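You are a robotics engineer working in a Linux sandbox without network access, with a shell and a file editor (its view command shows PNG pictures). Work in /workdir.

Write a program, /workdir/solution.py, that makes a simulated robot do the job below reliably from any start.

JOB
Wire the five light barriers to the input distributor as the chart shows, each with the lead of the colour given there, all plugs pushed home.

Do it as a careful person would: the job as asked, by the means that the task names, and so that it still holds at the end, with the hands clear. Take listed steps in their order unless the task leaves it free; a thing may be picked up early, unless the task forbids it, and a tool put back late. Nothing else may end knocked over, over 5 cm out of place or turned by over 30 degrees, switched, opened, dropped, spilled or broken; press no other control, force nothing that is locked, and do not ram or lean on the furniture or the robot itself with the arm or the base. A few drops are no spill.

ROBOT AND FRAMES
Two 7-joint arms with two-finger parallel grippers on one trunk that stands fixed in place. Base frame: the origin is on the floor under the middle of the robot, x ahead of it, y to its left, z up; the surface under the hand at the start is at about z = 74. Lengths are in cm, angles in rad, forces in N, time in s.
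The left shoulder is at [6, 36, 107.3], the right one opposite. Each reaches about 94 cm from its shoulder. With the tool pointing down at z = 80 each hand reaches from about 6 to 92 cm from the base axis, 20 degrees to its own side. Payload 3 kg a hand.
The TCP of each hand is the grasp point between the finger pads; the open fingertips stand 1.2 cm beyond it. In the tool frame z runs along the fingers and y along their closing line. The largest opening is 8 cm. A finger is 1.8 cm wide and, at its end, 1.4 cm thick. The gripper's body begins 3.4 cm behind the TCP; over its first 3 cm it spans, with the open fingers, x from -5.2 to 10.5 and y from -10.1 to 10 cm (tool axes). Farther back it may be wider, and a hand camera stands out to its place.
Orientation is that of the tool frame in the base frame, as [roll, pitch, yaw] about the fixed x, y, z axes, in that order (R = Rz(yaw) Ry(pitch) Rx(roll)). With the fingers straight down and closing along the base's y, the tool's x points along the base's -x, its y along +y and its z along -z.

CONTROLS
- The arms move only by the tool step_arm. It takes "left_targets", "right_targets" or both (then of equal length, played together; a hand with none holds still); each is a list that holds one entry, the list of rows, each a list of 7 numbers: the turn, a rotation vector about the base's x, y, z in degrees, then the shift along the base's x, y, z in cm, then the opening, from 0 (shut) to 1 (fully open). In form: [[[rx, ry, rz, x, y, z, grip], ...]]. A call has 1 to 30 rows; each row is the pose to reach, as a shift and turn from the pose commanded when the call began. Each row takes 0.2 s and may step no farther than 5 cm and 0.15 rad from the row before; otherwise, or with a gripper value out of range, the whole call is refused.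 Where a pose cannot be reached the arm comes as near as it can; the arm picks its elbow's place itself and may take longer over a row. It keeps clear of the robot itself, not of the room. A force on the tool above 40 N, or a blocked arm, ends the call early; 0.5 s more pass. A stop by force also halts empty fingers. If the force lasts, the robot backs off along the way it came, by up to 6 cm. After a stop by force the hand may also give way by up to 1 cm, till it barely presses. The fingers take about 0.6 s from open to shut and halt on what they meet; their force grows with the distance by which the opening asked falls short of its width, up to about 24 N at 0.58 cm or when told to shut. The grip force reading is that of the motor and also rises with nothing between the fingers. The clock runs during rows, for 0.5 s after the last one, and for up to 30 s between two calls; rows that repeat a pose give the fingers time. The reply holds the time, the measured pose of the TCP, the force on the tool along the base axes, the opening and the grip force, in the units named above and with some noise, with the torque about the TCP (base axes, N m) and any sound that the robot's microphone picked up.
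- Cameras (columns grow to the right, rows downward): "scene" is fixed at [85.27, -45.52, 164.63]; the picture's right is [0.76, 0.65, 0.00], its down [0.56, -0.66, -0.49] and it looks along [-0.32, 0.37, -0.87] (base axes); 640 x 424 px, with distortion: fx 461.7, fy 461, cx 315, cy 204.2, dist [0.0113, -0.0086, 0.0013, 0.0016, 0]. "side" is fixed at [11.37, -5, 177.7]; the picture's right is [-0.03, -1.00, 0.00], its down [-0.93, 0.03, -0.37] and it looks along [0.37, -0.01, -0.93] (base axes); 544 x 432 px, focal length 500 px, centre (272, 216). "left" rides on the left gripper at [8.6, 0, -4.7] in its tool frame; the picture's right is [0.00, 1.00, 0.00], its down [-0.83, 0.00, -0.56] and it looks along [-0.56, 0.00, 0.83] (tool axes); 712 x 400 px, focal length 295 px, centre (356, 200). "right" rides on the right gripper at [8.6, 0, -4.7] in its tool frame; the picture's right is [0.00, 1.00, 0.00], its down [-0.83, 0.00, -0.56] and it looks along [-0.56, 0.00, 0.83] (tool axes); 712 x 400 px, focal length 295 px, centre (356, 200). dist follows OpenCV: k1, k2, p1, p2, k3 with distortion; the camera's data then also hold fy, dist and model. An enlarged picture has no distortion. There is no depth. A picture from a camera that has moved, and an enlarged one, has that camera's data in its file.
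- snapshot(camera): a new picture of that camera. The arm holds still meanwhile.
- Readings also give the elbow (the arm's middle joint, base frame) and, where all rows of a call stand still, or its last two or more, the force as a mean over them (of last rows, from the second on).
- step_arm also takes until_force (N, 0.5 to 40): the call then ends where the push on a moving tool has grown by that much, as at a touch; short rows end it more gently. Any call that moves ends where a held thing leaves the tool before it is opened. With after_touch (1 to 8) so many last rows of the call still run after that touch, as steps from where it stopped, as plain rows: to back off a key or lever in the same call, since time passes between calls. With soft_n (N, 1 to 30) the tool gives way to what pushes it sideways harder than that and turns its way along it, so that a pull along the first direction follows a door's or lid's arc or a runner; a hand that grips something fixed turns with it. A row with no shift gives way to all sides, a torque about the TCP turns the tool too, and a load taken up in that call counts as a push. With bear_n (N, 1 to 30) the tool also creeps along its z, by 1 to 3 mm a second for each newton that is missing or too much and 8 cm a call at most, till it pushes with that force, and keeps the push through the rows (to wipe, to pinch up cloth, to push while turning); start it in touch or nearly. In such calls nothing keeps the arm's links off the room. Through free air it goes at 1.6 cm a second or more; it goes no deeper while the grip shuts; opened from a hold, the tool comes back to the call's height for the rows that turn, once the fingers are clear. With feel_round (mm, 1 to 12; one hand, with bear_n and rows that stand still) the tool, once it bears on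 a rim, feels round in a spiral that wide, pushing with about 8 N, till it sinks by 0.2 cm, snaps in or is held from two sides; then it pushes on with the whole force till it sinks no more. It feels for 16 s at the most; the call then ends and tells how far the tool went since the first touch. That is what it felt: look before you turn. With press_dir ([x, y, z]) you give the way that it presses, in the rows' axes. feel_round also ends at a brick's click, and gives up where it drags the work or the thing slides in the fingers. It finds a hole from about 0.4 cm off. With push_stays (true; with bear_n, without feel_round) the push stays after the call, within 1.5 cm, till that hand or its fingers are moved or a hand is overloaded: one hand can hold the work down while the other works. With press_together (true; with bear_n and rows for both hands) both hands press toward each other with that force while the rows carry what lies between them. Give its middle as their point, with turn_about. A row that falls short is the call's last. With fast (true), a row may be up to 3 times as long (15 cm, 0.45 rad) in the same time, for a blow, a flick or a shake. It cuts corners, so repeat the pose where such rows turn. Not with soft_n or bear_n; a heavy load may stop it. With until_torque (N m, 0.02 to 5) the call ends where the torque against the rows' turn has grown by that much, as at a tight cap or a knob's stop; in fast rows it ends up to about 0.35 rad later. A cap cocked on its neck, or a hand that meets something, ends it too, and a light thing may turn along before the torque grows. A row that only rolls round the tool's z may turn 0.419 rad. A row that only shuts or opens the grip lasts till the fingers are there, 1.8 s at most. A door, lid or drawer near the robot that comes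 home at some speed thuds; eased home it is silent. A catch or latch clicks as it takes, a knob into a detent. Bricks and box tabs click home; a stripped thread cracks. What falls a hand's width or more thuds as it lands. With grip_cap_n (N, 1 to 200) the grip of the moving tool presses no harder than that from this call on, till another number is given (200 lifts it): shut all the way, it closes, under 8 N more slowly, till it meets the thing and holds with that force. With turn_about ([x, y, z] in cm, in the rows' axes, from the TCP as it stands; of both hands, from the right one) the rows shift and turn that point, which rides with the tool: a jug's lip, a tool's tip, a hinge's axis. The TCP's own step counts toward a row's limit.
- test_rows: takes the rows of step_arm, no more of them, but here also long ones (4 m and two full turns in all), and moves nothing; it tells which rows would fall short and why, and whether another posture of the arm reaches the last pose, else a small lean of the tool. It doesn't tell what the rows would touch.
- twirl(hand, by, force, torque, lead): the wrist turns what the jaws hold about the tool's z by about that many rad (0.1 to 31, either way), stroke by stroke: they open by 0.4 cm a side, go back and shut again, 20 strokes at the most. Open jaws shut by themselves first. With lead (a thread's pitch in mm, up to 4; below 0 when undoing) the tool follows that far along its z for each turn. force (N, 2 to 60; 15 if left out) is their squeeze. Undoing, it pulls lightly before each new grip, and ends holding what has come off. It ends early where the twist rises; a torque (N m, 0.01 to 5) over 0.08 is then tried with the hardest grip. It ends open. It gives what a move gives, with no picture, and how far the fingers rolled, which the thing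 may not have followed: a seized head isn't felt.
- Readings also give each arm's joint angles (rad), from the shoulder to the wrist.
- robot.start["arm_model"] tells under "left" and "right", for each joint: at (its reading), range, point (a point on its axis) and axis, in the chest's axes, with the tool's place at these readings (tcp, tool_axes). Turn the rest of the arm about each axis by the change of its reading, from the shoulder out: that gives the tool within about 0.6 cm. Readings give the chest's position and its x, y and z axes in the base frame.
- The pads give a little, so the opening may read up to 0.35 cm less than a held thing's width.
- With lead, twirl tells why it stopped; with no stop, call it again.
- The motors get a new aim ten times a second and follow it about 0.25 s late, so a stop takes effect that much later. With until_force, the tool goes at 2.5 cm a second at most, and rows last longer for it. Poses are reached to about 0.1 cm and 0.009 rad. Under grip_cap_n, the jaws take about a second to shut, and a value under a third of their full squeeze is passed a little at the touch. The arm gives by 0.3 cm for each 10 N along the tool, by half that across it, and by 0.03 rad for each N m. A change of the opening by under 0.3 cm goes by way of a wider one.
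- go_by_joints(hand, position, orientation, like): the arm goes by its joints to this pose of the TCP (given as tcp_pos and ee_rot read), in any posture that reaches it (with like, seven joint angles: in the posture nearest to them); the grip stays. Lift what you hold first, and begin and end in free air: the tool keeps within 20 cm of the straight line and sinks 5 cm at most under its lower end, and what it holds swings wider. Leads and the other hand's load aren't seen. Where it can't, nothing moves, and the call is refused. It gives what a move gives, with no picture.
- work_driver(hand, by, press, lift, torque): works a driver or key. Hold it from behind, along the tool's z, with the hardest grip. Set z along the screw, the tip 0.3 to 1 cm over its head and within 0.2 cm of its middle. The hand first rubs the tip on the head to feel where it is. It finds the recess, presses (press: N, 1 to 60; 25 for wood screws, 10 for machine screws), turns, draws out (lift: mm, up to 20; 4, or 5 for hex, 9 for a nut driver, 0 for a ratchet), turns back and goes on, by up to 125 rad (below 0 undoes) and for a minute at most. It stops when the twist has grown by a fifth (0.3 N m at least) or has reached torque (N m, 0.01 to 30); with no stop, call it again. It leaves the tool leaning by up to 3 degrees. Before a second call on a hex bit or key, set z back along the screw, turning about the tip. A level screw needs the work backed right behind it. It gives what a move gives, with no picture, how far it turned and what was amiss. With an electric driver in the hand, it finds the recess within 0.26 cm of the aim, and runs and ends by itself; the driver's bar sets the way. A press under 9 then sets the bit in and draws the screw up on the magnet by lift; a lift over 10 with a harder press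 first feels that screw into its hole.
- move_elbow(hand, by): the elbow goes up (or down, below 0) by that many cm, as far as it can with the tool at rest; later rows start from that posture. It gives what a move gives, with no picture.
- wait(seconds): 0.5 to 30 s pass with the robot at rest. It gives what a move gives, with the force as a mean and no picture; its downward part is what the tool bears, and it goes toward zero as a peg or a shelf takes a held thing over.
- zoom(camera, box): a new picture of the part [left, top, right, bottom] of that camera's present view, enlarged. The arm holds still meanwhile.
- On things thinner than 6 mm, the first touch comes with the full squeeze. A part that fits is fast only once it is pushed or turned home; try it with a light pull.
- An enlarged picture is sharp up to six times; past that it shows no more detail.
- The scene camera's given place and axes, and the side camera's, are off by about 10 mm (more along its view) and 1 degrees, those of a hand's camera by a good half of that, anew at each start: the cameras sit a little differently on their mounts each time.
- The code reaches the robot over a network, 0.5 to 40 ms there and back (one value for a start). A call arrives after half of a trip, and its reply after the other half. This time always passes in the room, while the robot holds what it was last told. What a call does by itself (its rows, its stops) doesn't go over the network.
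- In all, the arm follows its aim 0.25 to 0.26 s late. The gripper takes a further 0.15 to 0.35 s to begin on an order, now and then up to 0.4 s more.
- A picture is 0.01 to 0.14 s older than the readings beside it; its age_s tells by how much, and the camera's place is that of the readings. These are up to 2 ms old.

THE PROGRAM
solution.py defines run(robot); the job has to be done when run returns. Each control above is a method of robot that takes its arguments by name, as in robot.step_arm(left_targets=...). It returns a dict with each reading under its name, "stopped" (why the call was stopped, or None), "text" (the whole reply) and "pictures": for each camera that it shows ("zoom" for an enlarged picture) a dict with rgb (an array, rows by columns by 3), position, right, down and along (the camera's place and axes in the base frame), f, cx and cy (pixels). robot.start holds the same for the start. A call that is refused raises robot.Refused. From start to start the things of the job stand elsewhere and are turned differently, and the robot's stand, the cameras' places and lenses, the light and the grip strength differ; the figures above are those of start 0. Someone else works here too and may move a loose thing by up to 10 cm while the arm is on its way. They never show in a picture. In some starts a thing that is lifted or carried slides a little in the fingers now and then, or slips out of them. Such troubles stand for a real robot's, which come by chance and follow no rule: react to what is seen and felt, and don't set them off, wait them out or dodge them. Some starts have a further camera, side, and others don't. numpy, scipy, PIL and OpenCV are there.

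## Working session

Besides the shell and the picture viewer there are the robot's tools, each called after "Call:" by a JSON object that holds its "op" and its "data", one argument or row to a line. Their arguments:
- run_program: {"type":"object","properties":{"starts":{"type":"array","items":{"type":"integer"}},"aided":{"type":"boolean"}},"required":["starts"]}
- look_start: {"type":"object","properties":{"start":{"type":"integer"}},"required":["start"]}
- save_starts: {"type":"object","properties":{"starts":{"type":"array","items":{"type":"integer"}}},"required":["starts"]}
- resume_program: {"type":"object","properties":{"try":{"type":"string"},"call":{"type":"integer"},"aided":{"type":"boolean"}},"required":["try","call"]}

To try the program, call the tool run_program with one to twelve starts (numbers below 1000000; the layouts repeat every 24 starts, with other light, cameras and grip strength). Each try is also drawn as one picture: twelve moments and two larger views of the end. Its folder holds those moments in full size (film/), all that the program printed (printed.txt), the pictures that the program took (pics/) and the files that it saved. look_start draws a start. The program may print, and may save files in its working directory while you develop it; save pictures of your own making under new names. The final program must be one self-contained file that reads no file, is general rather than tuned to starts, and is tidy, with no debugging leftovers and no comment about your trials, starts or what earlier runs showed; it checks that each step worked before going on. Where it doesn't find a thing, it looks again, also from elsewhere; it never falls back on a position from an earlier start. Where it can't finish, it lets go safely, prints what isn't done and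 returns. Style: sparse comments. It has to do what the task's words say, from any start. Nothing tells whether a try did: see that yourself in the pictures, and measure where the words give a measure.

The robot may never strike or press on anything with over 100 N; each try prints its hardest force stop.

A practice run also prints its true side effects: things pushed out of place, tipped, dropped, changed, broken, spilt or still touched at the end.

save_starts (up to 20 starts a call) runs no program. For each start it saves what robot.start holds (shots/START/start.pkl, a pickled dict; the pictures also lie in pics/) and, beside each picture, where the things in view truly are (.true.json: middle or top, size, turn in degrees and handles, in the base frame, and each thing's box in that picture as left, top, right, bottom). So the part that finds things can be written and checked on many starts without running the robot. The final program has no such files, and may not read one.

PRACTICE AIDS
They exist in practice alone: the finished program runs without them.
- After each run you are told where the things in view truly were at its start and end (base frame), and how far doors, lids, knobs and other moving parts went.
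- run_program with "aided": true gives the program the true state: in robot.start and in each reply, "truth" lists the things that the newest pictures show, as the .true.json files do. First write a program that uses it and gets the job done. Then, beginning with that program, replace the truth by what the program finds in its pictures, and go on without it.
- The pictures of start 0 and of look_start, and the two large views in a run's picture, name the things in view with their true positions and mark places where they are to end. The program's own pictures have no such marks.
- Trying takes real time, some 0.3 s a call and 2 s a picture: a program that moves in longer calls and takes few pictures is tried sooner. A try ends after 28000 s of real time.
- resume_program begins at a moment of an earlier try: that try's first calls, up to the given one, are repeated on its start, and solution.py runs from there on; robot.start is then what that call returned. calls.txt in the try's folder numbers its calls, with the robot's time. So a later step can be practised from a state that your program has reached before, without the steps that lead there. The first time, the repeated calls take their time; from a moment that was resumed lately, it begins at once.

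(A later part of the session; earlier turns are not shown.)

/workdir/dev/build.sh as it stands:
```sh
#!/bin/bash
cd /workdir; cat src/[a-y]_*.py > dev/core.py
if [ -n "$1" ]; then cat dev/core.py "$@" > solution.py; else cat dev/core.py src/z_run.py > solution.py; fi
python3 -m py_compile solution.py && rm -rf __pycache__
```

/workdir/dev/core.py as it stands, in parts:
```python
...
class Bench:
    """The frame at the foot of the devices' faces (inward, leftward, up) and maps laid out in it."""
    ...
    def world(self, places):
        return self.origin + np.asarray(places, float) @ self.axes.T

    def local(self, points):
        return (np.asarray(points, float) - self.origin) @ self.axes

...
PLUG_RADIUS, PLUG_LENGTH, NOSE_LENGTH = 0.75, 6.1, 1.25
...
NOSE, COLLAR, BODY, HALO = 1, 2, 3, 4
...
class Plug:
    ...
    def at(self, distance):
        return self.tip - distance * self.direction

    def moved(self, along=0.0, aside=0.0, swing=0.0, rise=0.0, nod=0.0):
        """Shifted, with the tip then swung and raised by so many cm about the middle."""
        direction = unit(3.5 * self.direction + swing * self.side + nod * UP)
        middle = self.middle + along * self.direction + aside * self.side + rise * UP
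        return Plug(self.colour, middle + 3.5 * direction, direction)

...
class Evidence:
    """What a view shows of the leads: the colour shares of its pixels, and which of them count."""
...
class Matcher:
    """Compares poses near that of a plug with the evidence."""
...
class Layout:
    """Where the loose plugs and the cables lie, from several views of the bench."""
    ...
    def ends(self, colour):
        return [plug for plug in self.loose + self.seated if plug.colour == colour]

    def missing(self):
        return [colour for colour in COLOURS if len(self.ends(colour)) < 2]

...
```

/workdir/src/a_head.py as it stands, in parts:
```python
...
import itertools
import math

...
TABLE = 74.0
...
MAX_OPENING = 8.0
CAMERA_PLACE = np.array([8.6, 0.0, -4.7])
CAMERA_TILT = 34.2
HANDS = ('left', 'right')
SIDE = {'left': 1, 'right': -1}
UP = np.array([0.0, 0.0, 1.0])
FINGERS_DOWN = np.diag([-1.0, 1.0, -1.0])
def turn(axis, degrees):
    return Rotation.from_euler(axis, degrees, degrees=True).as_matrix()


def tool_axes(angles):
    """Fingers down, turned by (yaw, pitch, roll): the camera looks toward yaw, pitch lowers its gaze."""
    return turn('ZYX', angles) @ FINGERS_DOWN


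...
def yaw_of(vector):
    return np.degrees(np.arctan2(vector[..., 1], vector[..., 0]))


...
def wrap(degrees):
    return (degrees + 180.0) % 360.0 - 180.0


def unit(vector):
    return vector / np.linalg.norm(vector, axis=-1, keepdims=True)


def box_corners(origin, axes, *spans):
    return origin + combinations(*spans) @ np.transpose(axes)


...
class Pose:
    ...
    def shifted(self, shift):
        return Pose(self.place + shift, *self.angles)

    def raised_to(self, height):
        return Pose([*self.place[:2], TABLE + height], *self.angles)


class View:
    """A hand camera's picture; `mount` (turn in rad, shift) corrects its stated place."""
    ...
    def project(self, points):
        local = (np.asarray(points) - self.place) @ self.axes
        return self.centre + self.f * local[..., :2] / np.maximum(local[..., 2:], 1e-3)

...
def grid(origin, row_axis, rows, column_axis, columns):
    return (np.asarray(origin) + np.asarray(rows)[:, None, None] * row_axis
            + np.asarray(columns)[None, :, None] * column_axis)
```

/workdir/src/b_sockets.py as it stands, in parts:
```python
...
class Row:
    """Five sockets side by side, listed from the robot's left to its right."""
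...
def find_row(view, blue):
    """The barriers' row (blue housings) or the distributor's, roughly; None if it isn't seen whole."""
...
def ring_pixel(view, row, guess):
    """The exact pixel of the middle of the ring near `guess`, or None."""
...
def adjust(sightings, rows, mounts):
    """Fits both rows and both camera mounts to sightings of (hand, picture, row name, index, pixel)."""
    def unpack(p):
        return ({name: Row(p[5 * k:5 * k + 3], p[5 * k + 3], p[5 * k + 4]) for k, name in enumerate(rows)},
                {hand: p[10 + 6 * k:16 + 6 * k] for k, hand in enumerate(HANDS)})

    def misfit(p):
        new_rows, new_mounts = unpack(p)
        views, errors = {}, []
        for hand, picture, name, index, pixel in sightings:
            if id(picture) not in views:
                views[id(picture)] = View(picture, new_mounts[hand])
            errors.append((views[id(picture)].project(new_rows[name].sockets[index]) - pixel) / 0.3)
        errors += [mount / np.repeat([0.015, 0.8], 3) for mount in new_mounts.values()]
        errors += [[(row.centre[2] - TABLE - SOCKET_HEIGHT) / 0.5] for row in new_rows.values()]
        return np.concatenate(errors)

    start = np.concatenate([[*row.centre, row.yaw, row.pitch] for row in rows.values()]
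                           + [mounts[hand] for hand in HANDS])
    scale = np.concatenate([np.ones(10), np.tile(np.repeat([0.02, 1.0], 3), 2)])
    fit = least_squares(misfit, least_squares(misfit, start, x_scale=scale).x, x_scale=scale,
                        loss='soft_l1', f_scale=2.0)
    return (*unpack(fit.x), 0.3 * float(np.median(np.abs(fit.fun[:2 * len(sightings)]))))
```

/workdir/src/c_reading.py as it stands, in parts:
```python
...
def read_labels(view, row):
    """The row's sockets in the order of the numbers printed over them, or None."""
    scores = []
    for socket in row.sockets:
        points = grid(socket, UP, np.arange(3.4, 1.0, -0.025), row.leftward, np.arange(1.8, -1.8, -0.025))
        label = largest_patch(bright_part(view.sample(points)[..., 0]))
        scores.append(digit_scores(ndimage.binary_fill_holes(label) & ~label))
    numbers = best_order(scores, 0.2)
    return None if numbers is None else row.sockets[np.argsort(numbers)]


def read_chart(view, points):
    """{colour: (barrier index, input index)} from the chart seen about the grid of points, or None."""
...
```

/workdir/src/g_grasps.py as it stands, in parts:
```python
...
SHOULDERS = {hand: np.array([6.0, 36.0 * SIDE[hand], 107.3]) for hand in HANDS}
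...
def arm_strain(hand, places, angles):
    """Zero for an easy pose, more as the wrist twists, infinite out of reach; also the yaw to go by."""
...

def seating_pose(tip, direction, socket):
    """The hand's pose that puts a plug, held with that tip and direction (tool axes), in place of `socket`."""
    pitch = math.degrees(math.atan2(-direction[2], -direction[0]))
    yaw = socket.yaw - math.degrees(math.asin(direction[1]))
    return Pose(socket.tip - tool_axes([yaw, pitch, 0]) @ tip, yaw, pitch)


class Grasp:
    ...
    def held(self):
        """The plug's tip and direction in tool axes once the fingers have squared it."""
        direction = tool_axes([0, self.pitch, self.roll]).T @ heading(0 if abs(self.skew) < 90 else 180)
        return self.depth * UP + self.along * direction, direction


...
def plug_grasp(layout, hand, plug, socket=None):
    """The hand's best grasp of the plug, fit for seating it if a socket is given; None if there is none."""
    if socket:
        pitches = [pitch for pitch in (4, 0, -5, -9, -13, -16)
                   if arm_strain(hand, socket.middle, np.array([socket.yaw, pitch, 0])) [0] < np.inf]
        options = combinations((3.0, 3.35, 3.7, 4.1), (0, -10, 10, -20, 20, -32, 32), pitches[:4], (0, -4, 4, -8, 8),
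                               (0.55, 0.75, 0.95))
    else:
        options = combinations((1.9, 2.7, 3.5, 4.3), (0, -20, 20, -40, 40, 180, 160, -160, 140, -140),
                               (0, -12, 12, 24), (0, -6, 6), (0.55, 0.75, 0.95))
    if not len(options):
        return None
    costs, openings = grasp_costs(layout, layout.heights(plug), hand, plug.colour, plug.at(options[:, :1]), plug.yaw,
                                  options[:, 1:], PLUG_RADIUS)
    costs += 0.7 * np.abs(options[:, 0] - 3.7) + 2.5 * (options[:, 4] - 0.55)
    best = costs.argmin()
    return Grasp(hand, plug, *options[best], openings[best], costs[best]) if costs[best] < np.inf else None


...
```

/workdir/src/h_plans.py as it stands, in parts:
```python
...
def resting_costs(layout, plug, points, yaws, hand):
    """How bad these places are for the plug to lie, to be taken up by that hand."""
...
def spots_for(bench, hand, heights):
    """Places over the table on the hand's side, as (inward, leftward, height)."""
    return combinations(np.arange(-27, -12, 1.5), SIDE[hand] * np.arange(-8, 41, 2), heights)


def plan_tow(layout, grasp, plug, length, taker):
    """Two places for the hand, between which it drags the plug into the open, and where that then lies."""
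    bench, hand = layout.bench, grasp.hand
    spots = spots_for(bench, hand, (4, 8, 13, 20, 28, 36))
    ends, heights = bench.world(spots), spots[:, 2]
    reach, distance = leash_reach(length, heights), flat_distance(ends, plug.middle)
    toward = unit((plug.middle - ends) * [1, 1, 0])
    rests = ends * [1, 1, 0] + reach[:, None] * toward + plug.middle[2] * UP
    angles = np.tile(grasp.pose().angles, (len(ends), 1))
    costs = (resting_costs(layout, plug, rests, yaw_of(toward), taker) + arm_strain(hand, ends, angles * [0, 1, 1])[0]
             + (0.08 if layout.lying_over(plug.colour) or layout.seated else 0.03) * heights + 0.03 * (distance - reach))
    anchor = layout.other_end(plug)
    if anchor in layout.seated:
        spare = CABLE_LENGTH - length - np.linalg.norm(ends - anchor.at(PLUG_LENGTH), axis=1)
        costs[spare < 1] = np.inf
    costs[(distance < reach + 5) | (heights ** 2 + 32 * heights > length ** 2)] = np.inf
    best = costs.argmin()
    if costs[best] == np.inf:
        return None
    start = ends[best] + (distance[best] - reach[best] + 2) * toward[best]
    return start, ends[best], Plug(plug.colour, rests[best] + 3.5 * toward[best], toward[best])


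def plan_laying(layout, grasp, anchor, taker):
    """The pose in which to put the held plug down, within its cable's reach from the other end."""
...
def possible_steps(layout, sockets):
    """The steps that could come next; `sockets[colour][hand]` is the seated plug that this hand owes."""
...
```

```bash
cd /workdir; python3 - <<'E'
s=open('src/g_grasps.py').read()
s=s.replace("costs += 0.7 * np.abs(options[:, 0] - 3.7) + 2.5 * (options[:, 4] - 0.55)","costs += 0.7 * np.abs(options[:, 0] - 3.7) + 0.5 * (np.abs(options[:, 1]) > 90) + 2.5 * (options[:, 4] - 0.55)")
s=s.replace("np.array([socket.yaw, pitch, 0])) [0]","np.array([socket.yaw, pitch, 0]))[0]")
open('src/g_grasps.py','w').write(s)
s=open('src/h_plans.py').read()
s=s.replace("SIDE[hand] * np.arange(-8, 41, 2)","SIDE[hand] * np.arange(-8, 39, 2)")
s=s.replace('''    angles = np.tile(grasp.pose().angles, (len(ends), 1))
    costs = (resting_costs(layout, plug, rests, yaw_of(toward), taker) + arm_strain(hand, ends, angles * [0, 1, 1])[0]
''','''    costs = (resting_costs(layout, plug, rests, yaw_of(toward), taker) + arm_strain(hand, ends, 0 * ends)[0]
''')
open('src/h_plans.py','w').write(s)
E
cat > src/m_robot.py <<'E'


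# ---------------------------------------------------------------- arms

class Mishap(Exception):
    """A step didn't work."""


class Arms:
    """Moves the hands to poses in the base frame and takes calibrated pictures."""

    def __init__(self, robot):
        self.robot = robot
        self.reply = robot.start
        self.grip = {hand: min(1.0, robot.start[hand + '_grip_width'] / MAX_OPENING) for hand in HANDS}
        self.yaws = dict.fromkeys(HANDS, 0.0)
        self.mounts = {hand: np.zeros(6) for hand in HANDS}
        self.sounds = set()

    def pose(self, hand):
        axes = Rotation.from_euler('xyz', self.reply[hand + '_ee_rot']).as_matrix()
        yaw, pitch, roll = Rotation.from_matrix(axes @ FINGERS_DOWN).as_euler('ZYX', degrees=True)
        return Pose(self.reply[hand + '_tcp_pos'], self.yaws[hand] + wrap(yaw - self.yaws[hand]), pitch, roll)

    def force(self, hand):
        return np.array(self.reply[hand + '_ft_force'], float)

    def opening(self, hand):
        return self.reply[hand + '_grip_width']

    def send(self, rows, **options):
        self.reply = self.robot.step_arm(**{hand + '_targets': [rows[hand]] for hand in rows}, **options)
        self.yaws = {hand: self.pose(hand).angles[0] for hand in HANDS}
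        for line in self.reply['text'].splitlines():
            if line.startswith('heard'):
                self.sounds.update(re.findall('[a-z]+', line))
        return self.reply['stopped']

    def waypoints(self, hand, goals, step):
        poses = [self.pose(hand)]
        for goal in goals:
            last = poses[-1]
            count = math.ceil(max(1, math.dist(goal.place, last.place) / step,
                                  np.linalg.norm(goal.angles - last.angles) / 7.2))
            poses += [Pose(last.place + part * (goal.place - last.place), *last.angles + part * (goal.angles - last.angles))
                      for part in np.arange(1, count + 1) / count]
        return poses

    def move_both(self, paths, step=4.0, rest=0, **options):
        """Takes each hand through its list of poses; returns why it stopped, if it did."""
        plans = {hand: self.waypoints(hand, goals, step) for hand, goals in paths.items()}
        count = max(map(len, plans.values())) + rest
        plans = {hand: poses + poses[-1:] * (count - len(poses)) for hand, poses in plans.items()}
        for first in range(0, count - 1, 22):
            rows = {hand: [[*Rotation.from_matrix(pose.axes @ poses[first].axes.T).as_rotvec(degrees=True).tolist(),
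                            *(pose.place - poses[first].place).tolist(), self.grip[hand]]
                           for pose in poses[first + 1:first + 23]] for hand, poses in plans.items()}
            if self.send(rows, **options):
                break
        return self.reply['stopped']

    def move(self, hand, *goals, **options):
        return self.move_both({hand: goals}, **options)

    def miss(self, hand, goal):
        """How far the hand is from a pose, a degree counting as 0.1 cm."""
        pose = self.pose(hand)
        return max(math.dist(pose.place, goal.place), 0.1 * np.abs(pose.angles - goal.angles).max())

    def reach(self, hand, *goals, within=1.0, **options):
        """Moves, and corrects what is left of the way; raises Mishap if the hand doesn't get there."""
        stopped = self.move(hand, *goals, **options)
        for _ in range(3):
            if stopped or self.miss(hand, goals[-1]) < within:
                break
            stopped = self.move(hand, goals[-1])
        if stopped or self.miss(hand, goals[-1]) > within + 0.3:
            raise Mishap(stopped or f'the {hand} hand fell short')

    def set_opening(self, hand, opening):
        self.grip[hand] = opening / MAX_OPENING
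        self.stay(hand, 1)

    def stay(self, hand, rows, **options):
        return self.send({hand: [[0, 0, 0, 0, 0, 0, self.grip[hand]]] * rows}, **options)

    def look(self, hand):
        return View(self.robot.snapshot(camera=hand)['pictures'][hand], self.mounts[hand])

    def look_closely(self, hand, view, points):
        """An enlarged picture of the part of `view` that holds the points."""
        height, width = view.rgb.shape[:2]
        uv = view.project(np.reshape(points, (-1, 3)))
        size = np.array([width, height]) * np.clip((np.ptp(uv, axis=0) / [width, height]).max(), 1 / 6, 1)
        corner = np.clip((uv.min(0) + uv.max(0) - size) / 2, 0, [width, height] - size)
        box = [int(v) for v in (*corner, *(corner + size))]
        return View(self.robot.zoom(camera=hand, box=box)['pictures']['zoom'], self.mounts[hand])


def viewing_pose(point, distance, *angles):
    """The hand's pose, at these angles, from which its camera sees the point at that distance."""
    gaze = np.array([-math.sin(math.radians(CAMERA_TILT + 4)), 0, math.cos(math.radians(CAMERA_TILT + 4))])
    return Pose(point - tool_axes(angles) @ (CAMERA_PLACE + distance * gaze), *angles)
E
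sed -i 's/^import math$/import math\nimport re/' src/a_head.py
cat > src/p_job.py <<'E'


# ---------------------------------------------------------------- the job

TRAVEL_HEIGHT = 10.0
MOST_STEPS = 45
# Yaw, pitch, roll and distance of the views from which the sockets and the cameras' mounts are measured.
MEASURING_VIEWS = ((0, -15, 0, 30), (28, -8, 0, 23), (0, 0, 16, 22), (-28, -8, 0, 23), (0, 4, -16, 22), (0, -15, 0, 20))
# Inward, outward, height and pitch of the hands for a look at the leads; later ones are for a second look.
SURVEY_VIEWS = ((-20, 22, 34, 10), (-17, 30, 27, 18), (-22, 15, 28, 4))


class Job:
    def __init__(self, robot):
        self.arms = Arms(robot)
        self.bench = self.layout = None
        self.sockets = {}
        self.seated = []
        self.failures = {}

    def bench_pose(self, hand, inward, outward, height, pitch=0.0):
        return Pose(self.bench.world([inward, SIDE[hand] * outward, height]), self.bench.yaw, pitch)

    def look_from(self, poses):
        self.arms.move_both({hand: [pose] for hand, pose in poses.items()}, rest=2)
        return {hand: self.arms.look(hand) for hand in poses}

    def find_devices(self):
        """Both rows of sockets, each under the name of the hand on its side, and the barriers' hand."""
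        rows = {}
        for ahead, aside, height in ((50, -3, 102), (42, -3, 108), (58, -3, 104), (48, 8, 108), (48, -14, 108)):
            views = self.look_from({hand: Pose([ahead, aside + 16 * SIDE[hand], height], 0, -14) for hand in HANDS})
            for blue, hands in ((True, HANDS), (False, HANDS[::-1])):
                for hand in hands:
                    rows[blue] = rows.get(blue) or find_row(views[hand], blue)
            if all(rows.values()):
                blue_left = bool(rows[True].centre[1] > rows[False].centre[1])
                return {'left': rows[blue_left], 'right': rows[not blue_left]}, HANDS[not blue_left]
        raise Mishap('the light barriers and the distributor were not both found')

    def measure_devices(self, rows):
        """Measures the sockets and the cameras' mounts together; returns each row's sockets by number."""
        arms, sightings, numbered = self.arms, [], dict.fromkeys(HANDS)
        for count, (yaw, pitch, roll, distance) in enumerate(MEASURING_VIEWS * 2, 1):
            views = self.look_from({hand: viewing_pose(row.centre, distance, row.yaw + yaw, pitch, roll)
                                    for hand, row in rows.items()})
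            for hand, index in itertools.product(HANDS, range(5)):
                pixel = ring_pixel(views[hand], rows[hand], rows[hand].sockets[index])
                if pixel is not None:
                    sightings.append((hand, views[hand].picture, index, pixel))
            rows, arms.mounts, error = adjust(sightings, rows, arms.mounts)
            if count < len(MEASURING_VIEWS) or error > 0.4:
                continue
            for hand, row in rows.items():
                if numbered[hand] is None:
                    labels = box_corners(row.centre, turn('z', row.yaw), [0], (-3 * row.pitch, 3 * row.pitch), (-2, 4))
                    numbered[hand] = read_labels(arms.look_closely(hand, views[hand], labels), row)
            if (all(order is not None for order in numbered.values())
                    and all(sum(sighting[0] == hand for sighting in sightings) >= 22 for hand in HANDS)):
                self.bench = Bench(rows)
                return {hand: rows[hand].sockets[numbered[hand]] for hand in HANDS}
        raise Mishap('the sockets could not be measured and their labels read')

    def read_wiring(self):
        bench = self.bench
        board = grid(bench.world([13, 0, 0]), bench.axes @ [0.47, 0, 0.88], np.arange(36, -9, -0.07),
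                     bench.axes[:, 1], np.arange(30, -30, -0.07))
        for place in ((-10, 14, 42, -18), (-5, 15, 46, -8), (-16, 16, 36, -26)):
            for hand, view in self.look_from({hand: self.bench_pose(hand, *place) for hand in HANDS}).items():
                zoomed = self.arms.look_closely(hand, view, board[60:-60:20, 40:-40:20])
                wiring = read_chart(zoomed, board) or read_chart(view, board)
                if wiring:
                    return wiring
        raise Mishap('the wiring chart could not be read')

    def prepare(self):
        rows, barrier_hand = self.find_devices()
        numbered = self.measure_devices(rows)
        for colour, (barrier, port) in self.read_wiring().items():
            self.sockets[colour] = {}
            for hand, row in self.bench.rows.items():
                index, letter = (barrier, 'B') if hand == barrier_hand else (port, 'X')
                socket = Plug(colour, numbered[hand][index] + NOSE_LENGTH * row.inward, row.inward)
                socket.name = f'{letter}{index + 1}'
                self.sockets[colour][hand] = socket

    def survey(self):
        views = []
        self.arms.grip = dict.fromkeys(HANDS, 1.0)
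        for place in SURVEY_VIEWS:
            views += self.look_from({hand: self.bench_pose(hand, *place) for hand in HANDS}).values()
            self.layout = Layout(self.bench, views, self.seated)
            if not self.layout.missing():
                break

    def holds(self, grasp):
        least, most = (0.08, 0.75) if grasp.on_cable else (1.05, 1.75)
        return self.arms.grip[grasp.hand] == 0 and least < self.arms.opening(grasp.hand) < most

    def carry(self, grasp, *goals, step=3.0, **options):
        self.arms.reach(grasp.hand, *goals, step=step, **options)
        if not self.holds(grasp):
            raise Mishap('the lead slipped out of the fingers')

    def lower(self, hand, pose):
        """Comes down gently on the pose; returns by how much something kept the hand above it."""
        arms = self.arms
        arms.reach(hand, pose.shifted(2 * UP), within=0.08)
        if arms.move(hand, pose, step=0.4, until_force=4):
            arms.move(hand, arms.pose(hand).shifted(0.06 * UP))
        return arms.pose(hand).place[2] - pose.place[2]

    def pick(self, grasp):
        arms, hand, plug = self.arms, grasp.hand, grasp.plug
        other = HANDS[hand == 'left']
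        hover = grasp.pose().raised_to(TRAVEL_HEIGHT)
        arms.grip[hand] = grasp.opening / MAX_OPENING
        arms.move_both({hand: [hover.raised_to(TRAVEL_HEIGHT + 6), hover], other: [self.bench_pose(other, -24, 33, 32)]})
        arms.reach(hand, hover, within=0.3)
        if not grasp.on_cable:
            seen = Matcher(Evidence(arms.look(hand), self.bench, pads(arms.pose(hand), grasp.opening)), plug).fit(plug, step=0.3)
            if seen.quality < 0.35 or math.dist(seen.middle, plug.middle) > 0.9 or abs(wrap(seen.yaw - plug.yaw)) > 10:
                raise Mishap(f'the {plug.colour} plug is no longer where it was')
            plug = seen
        if self.lower(hand, grasp.pose(plug)) > (0.12 if grasp.on_cable else 1.1 - grasp.depth):
            raise Mishap('the fingers landed on something')
        arms.set_opening(hand, 0)
        if not self.holds(grasp):
            raise Mishap('the fingers did not close on the lead')
        self.carry(grasp, arms.pose(hand).raised_to(TRAVEL_HEIGHT), step=2.0)

    def let_go(self, hand, opening=2.6):
        arms = self.arms
        if arms.grip[hand] == 0:
            arms.set_opening(hand, opening)
        pose = arms.pose(hand)
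        arms.move(hand, pose.raised_to(max(TRAVEL_HEIGHT + 4, pose.place[2] - TABLE)), step=2.5)

    def lay_down(self, step):
        grasp, here = step.grasp, self.arms.pose(step.grasp.hand)
        if grasp.on_cable:
            pose = here.raised_to(1.6)
        else:
            pose = plan_laying(self.layout, grasp, step.anchor, step.taker)
        self.carry(grasp, here.raised_to(max(TRAVEL_HEIGHT, here.place[2] - TABLE)), pose.raised_to(TRAVEL_HEIGHT))
        self.lower(grasp.hand, pose)
        self.let_go(grasp.hand)

    def tow(self, step):
        start, end, _ = step.tow
        grasp, angles = step.grasp, self.arms.pose(step.grasp.hand).angles
        poses = [Pose(place, *angles) for place in (start, end)]
        for pose in poses:
            bearing = yaw_of(pose.place - SHOULDERS[grasp.hand])
            pose.__init__(pose.place, np.clip(angles[0], bearing - 95, bearing + 95), *angles[1:])
        self.carry(grasp, poses[0].raised_to(max(TRAVEL_HEIGHT, start[2] - TABLE)), poses[0])
        self.carry(grasp, poses[1], step=1.5, **({'until_force': 6} if self.seated else {}))

    def measure_held(self, grasp, tip, direction):
        """The held plug's tip and direction in tool axes, as the hand's camera shows them."""
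        view, pose = self.arms.look(grasp.hand), self.arms.pose(grasp.hand)
        guess = Plug(grasp.plug.colour, pose.place + pose.axes @ tip, pose.axes @ direction)
        matcher = Matcher(Evidence(view, self.bench, pads(pose, 1.4), only_table=False), guess, reach=4.0)
        guess = max((guess.moved(along=along, nod=nod) for along in (0, -0.6, 0.6, -1.2, 1.2) for nod in (0, -0.7, 0.7)),
                    key=matcher.score)
        seen = matcher.fit(guess, ('along', 'rise', 'nod', 'aside'), step=0.25, stiffness=0.02)
        if seen.quality < 0.3:
            raise Mishap('the plug is not seen well in the fingers')
        return pose.axes.T @ (seen.tip - pose.place) * [1, 0, 1], unit(pose.axes.T @ seen.direction * [1, 0, 1])

    def push_home(self, grasp, socket, pose):
        """Feels the held plug into its socket from just before it; tells whether it snapped home."""
        arms, hand = self.arms, grasp.hand
        arms.sounds.discard('snap')
        arms.move(hand, pose.shifted(-0.3 * socket.direction), step=0.2, until_force=2)
        arms.stay(hand, 4, bear_n=15, feel_round=5, press_dir=socket.direction.tolist())
        return 'snap' in arms.sounds and self.holds(grasp)

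    def seat(self, step):
        arms, grasp, socket, hand = self.arms, step.grasp, step.socket, step.grasp.hand
        tip, direction = grasp.held()
        for _ in range(3):
            self.carry(grasp, Pose(socket.at(17), socket.yaw, 20).raised_to(TRAVEL_HEIGHT), rest=1)
            tip, direction = self.measure_held(grasp, tip, direction)
            pose = seating_pose(tip, direction, socket)
            if not (-20 < pose.angles[1] < 9 and tip @ direction > 2.6 and arm_strain(hand, pose.place, pose.angles)[0] < 9):
                raise Mishap('the plug has slid in the fingers')
            before = pose.shifted(-(NOSE_LENGTH + 0.9) * socket.direction)
            self.carry(grasp, before.shifted(-1.5 * socket.direction).raised_to(TRAVEL_HEIGHT - 2),
                       before.shifted(-1.5 * socket.direction), before, within=0.06, step=2.0)
            if self.push_home(grasp, socket, pose):
                self.seated.append(socket)
                self.let_go(hand)
                return
            back = arms.pose(hand).shifted(-4 * socket.direction)
            self.carry(grasp, back, back.raised_to(TRAVEL_HEIGHT), step=1.0)
        raise Mishap(f'the {socket.colour} plug did not snap into {socket.name}')

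    def perform(self, step):
        try:
            self.pick(step.grasp)
            if step.socket:
                self.seat(step)
                return
            if step.tow:
                self.tow(step)
            self.lay_down(step)
        except Mishap as mishap:
            print(f'Trying again: {mishap}.')
            self.recover(step)
        self.failures[step.key] = self.failures.get(step.key, 0) + 1

    def recover(self, step):
        """Leaves the lead on the table and the hand above it."""
        arms, hand = self.arms, step.grasp.hand
        if self.holds(step.grasp):
            try:
                self.lay_down(step)
            except Mishap:
                if self.holds(step.grasp):
                    arms.move(hand, arms.pose(hand).raised_to(2.0), step=0.5, until_force=4)
        self.let_go(hand)

    def inspect(self):
        """Keeps as seated only those plugs that are seen to be home."""
        views = self.look_from({hand: viewing_pose(row.centre - 3 * row.inward, 24, row.yaw, 4, 0)
                                for hand, row in self.bench.rows.items()})
        for hand, view in views.items():
            evidence = Evidence(view, self.bench, only_table=False)
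            for socket in (sockets[hand] for sockets in self.sockets.values()):
                if socket in self.seated:
                    matcher = Matcher(evidence, socket)
                    del matcher.gains[NOSE]
                    seen = matcher.fit(socket, ('along', 'aside'), step=-0.3)
                    if seen.quality < 0.2 or (socket.tip - seen.tip) @ socket.direction > 0.45:
                        self.seated.remove(socket)

    def wire(self):
        for _ in range(MOST_STEPS):
            if len(self.seated) == 10 or 'pop' in self.arms.sounds:
                self.arms.sounds.clear()
                self.inspect()
            if len(self.seated) == 10:
                return
            self.survey()
            steps = list(possible_steps(self.layout, self.sockets))
            if not steps:
                raise Mishap('no plug can be reached')
            self.perform(min(steps, key=lambda step: step.cost + 4 * self.failures.get(step.key, 0)))

    def finish(self):
        for hand in HANDS:
            self.let_go(hand)
        if self.bench:
            self.arms.move_both({hand: [self.bench_pose(hand, -22, 26, 30)] for hand in HANDS})
        undone = [f'{socket.colour} lead to {socket.name}' for sockets in self.sockets.values()
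                  for socket in sockets.values() if socket not in self.seated]
        print('Not done: ' + (', '.join(undone) or 'all wiring') if len(self.seated) < 10 else 'All ten plugs are home.')
E
cat > src/z_run.py <<'E'


def run(robot):
    job = Job(robot)
    try:
        job.prepare()
        job.wire()
    except (Mishap, robot.Refused) as reason:
        print(f'Stopped: {reason}.')
    job.finish()
E
python3 - <<'E'
s=open('/workdir/src/b_sockets.py').read()
s=s.replace("(hand, picture, row name, index, pixel)","(hand, picture, socket index, pixel)")
s=s.replace("{name: Row(p[5 * k:5 * k + 3], p[5 * k + 3], p[5 * k + 4]) for k, name in enumerate(rows)}","{hand: Row(p[5 * k:5 * k + 3], p[5 * k + 3], p[5 * k + 4]) for k, hand in enumerate(HANDS)}")
s=s.replace("for hand, picture, name, index, pixel in sightings","for hand, picture, index, pixel in sightings").replace("new_rows[name].sockets","new_rows[hand].sockets")
s=s.replace("[[*row.centre, row.yaw, row.pitch] for row in rows.values()]","[[*rows[hand].centre, rows[hand].yaw, rows[hand].pitch] for hand in HANDS]")
s=s.replace("0.3 * float(np.median(np.abs(fit.fun[:2 * len(sightings)])))","0.3 * float(np.median(np.abs(fit.fun[:2 * len(sightings) + 1])))")
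open('/workdir/src/b_sockets.py','w').write(s)
s=open('/workdir/src/c_reading.py').read()
s=s.replace('''"""The row's sockets in the order of the numbers printed over them, or None."""''','''"""The indices of the row's sockets in the order of the numbers printed over them, or None."""''').replace("row.sockets[np.argsort(numbers)]","np.argsort(numbers)")
open('/workdir/src/c_reading.py','w').write(s)
s=open('/workdir/src/g_grasps.py').read()
s=s.replace('''def seating_pose''','''def pads(pose, opening):
    """The corners of the two fingers' ends."""
    return [box_corners(pose.place, pose.axes, (-1, 1), side * (opening / 2 + np.array([0, 1.6])), (-1.6, 1.3))
            for side in (-1, 1)]


def seating_pose''')
open('/workdir/src/g_grasps.py','w').write(s)
E
cat > dev/dbg.py <<'E'


import pickle, time, traceback, os
LIMIT = None
RESUME = None
def _f(job, p): return '(%.1f %.1f %.1f)' % tuple(job.bench.local(p))
class Dbg(Job):
    n = 0
    def __init__(self, robot):
        super().__init__(robot)
        self.calls = 0
        job = self
        class R:
            start = robot.start; Refused = robot.Refused
            def __getattr__(s, name):
                def call(**kw):
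                    r = getattr(robot, name)(**kw); job.calls += 1
                    extra = [l for l in r['text'].split('\n') if l.startswith(('heard', 'the left', 'the right')) or 'short' in l]
                    if name == 'step_arm' and (r['stopped'] or extra):
                        h = 'left' if 'left_targets' in kw else 'right'
                        print('   #%d' % job.calls, h[0], [k for k in kw if 'targets' not in k], r[h + '_tcp_pos'], r[h + '_ft_force'], r[h + '_grip_width'], (r['stopped'] or '')[8:70], [e[:110] for e in extra if not e.startswith('stopped')])
                    job.last = r
                    return r
                return call
        self.arms.robot = R()
    def state(self):
        pickle.dump(dict(rows={h: (r.centre, r.yaw, r.pitch) for h, r in self.bench.rows.items()}, mounts=self.arms.mounts,
                         seated=[s.name for s in self.seated], calls=self.calls), open('state%03d.pkl' % self.calls, 'wb'))
    def survey(self):
        self.state()
        c = self.calls; super().survey(); L = self.layout
        print('SURVEY after #%d t=%.0f' % (c, self.arms.reply['clock']), ' '.join('%s(%.0f,%.0f,%.0f|%.2f)' % (p.colour[:3], *self.bench.local(p.middle)[:2], p.yaw, p.quality) for p in sorted(L.loose, key=lambda p: p.colour)), 'MISSING %s' % L.missing() if L.missing() else '')
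    def perform(self, st):
        g = st.grasp
        print('STEP %.1f %s %s %s s%.1f k%.0f p%.0f r%.0f d%.2f c%.1f' % (st.cost, '/'.join(st.key), st.socket.name if st.socket else '', _f(self, g.plug.middle), g.along, g.skew, g.pitch, g.roll, g.depth, g.cost)
              + (' tow %s>%s rest %s' % (_f(self, st.tow[0]), _f(self, st.tow[1]), _f(self, st.tow[2].middle)) if st.tow else ''))
        super().perform(st)
        self.n += 1
        if LIMIT and self.n >= LIMIT: raise Mishap('limit')
    def lower(self, hand, pose):
        r = super().lower(hand, pose); print('   lower #%d left %.2f' % (self.calls, r)); return r
    def measure_held(self, grasp, tip, direction):
        pose = self.arms.pose(grasp.hand)
        pickle.dump(dict(place=pose.place, angles=pose.angles, tip=tip, direction=direction, colour=grasp.plug.colour, hand=grasp.hand), open('held%03d.pkl' % (self.calls + 1), 'wb'))
        t, d = super().measure_held(grasp, tip, direction)
        print('   held #%d w%.2f tip %.2f %.2f pitch %.1f (expected %.2f %.2f %.1f)' % (self.calls, self.arms.opening(grasp.hand), t[0], t[2], math.degrees(math.asin(d[2])), tip[0], tip[2], math.degrees(math.asin(direction[2]))))
        return t, d
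    def push_home(self, grasp, socket, pose):
        r = super().push_home(grasp, socket, pose)
        print('   push', r, 'off', np.round(self.arms.pose(grasp.hand).place - pose.place, 2), 'w', self.arms.opening(grasp.hand))
        return r
    def inspect(self):
        self.state()
        fit = Matcher.fit; out = []
        def spy(m, plug, *a, **k):
            s = fit(m, plug, *a, **k); out.append('%s %.2f/%.2f' % (plug.name, (plug.tip - s.tip) @ plug.direction, s.quality)); return s
        Matcher.fit = spy
        super().inspect(); Matcher.fit = fit
        print('INSPECT #%d' % self.calls, ' '.join(out))
def run(robot):
    np.set_printoptions(precision=2, suppress=True, linewidth=200)
    job = Dbg(robot)
    try:
        if RESUME:
            job.calls = RESUME['calls']; job.arms.mounts = {h: np.array(m) for h, m in RESUME['mounts'].items()}
            job.bench = Bench({h: Row(*v) for h, v in RESUME['rows'].items()})
            for colour, ks in {'yellow': (0, 1), 'green': (1, 3), 'blue': (2, 0), 'red': (3, 4), 'black': (4, 2)}.items():
                job.sockets[colour] = {}
                for h, k, l in zip(HANDS, ks, 'BX'):
                    row = job.bench.rows[h]; s = Plug(colour, row.sockets[k] + NOSE_LENGTH * row.inward, row.inward); s.name = l + str(k + 1)
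                    job.sockets[colour][h] = s
                    if s.name in RESUME['seated']: job.seated.append(s)
        else:
            job.prepare()
        job.wire()
    except (Mishap, robot.Refused) as reason:
        print(f'Stopped: {reason}.')
    except Exception:
        traceback.print_exc(); print(traceback.format_exc())
    job.finish()
E
dev/build.sh dev/dbg.py
```

```text
(no output)
```

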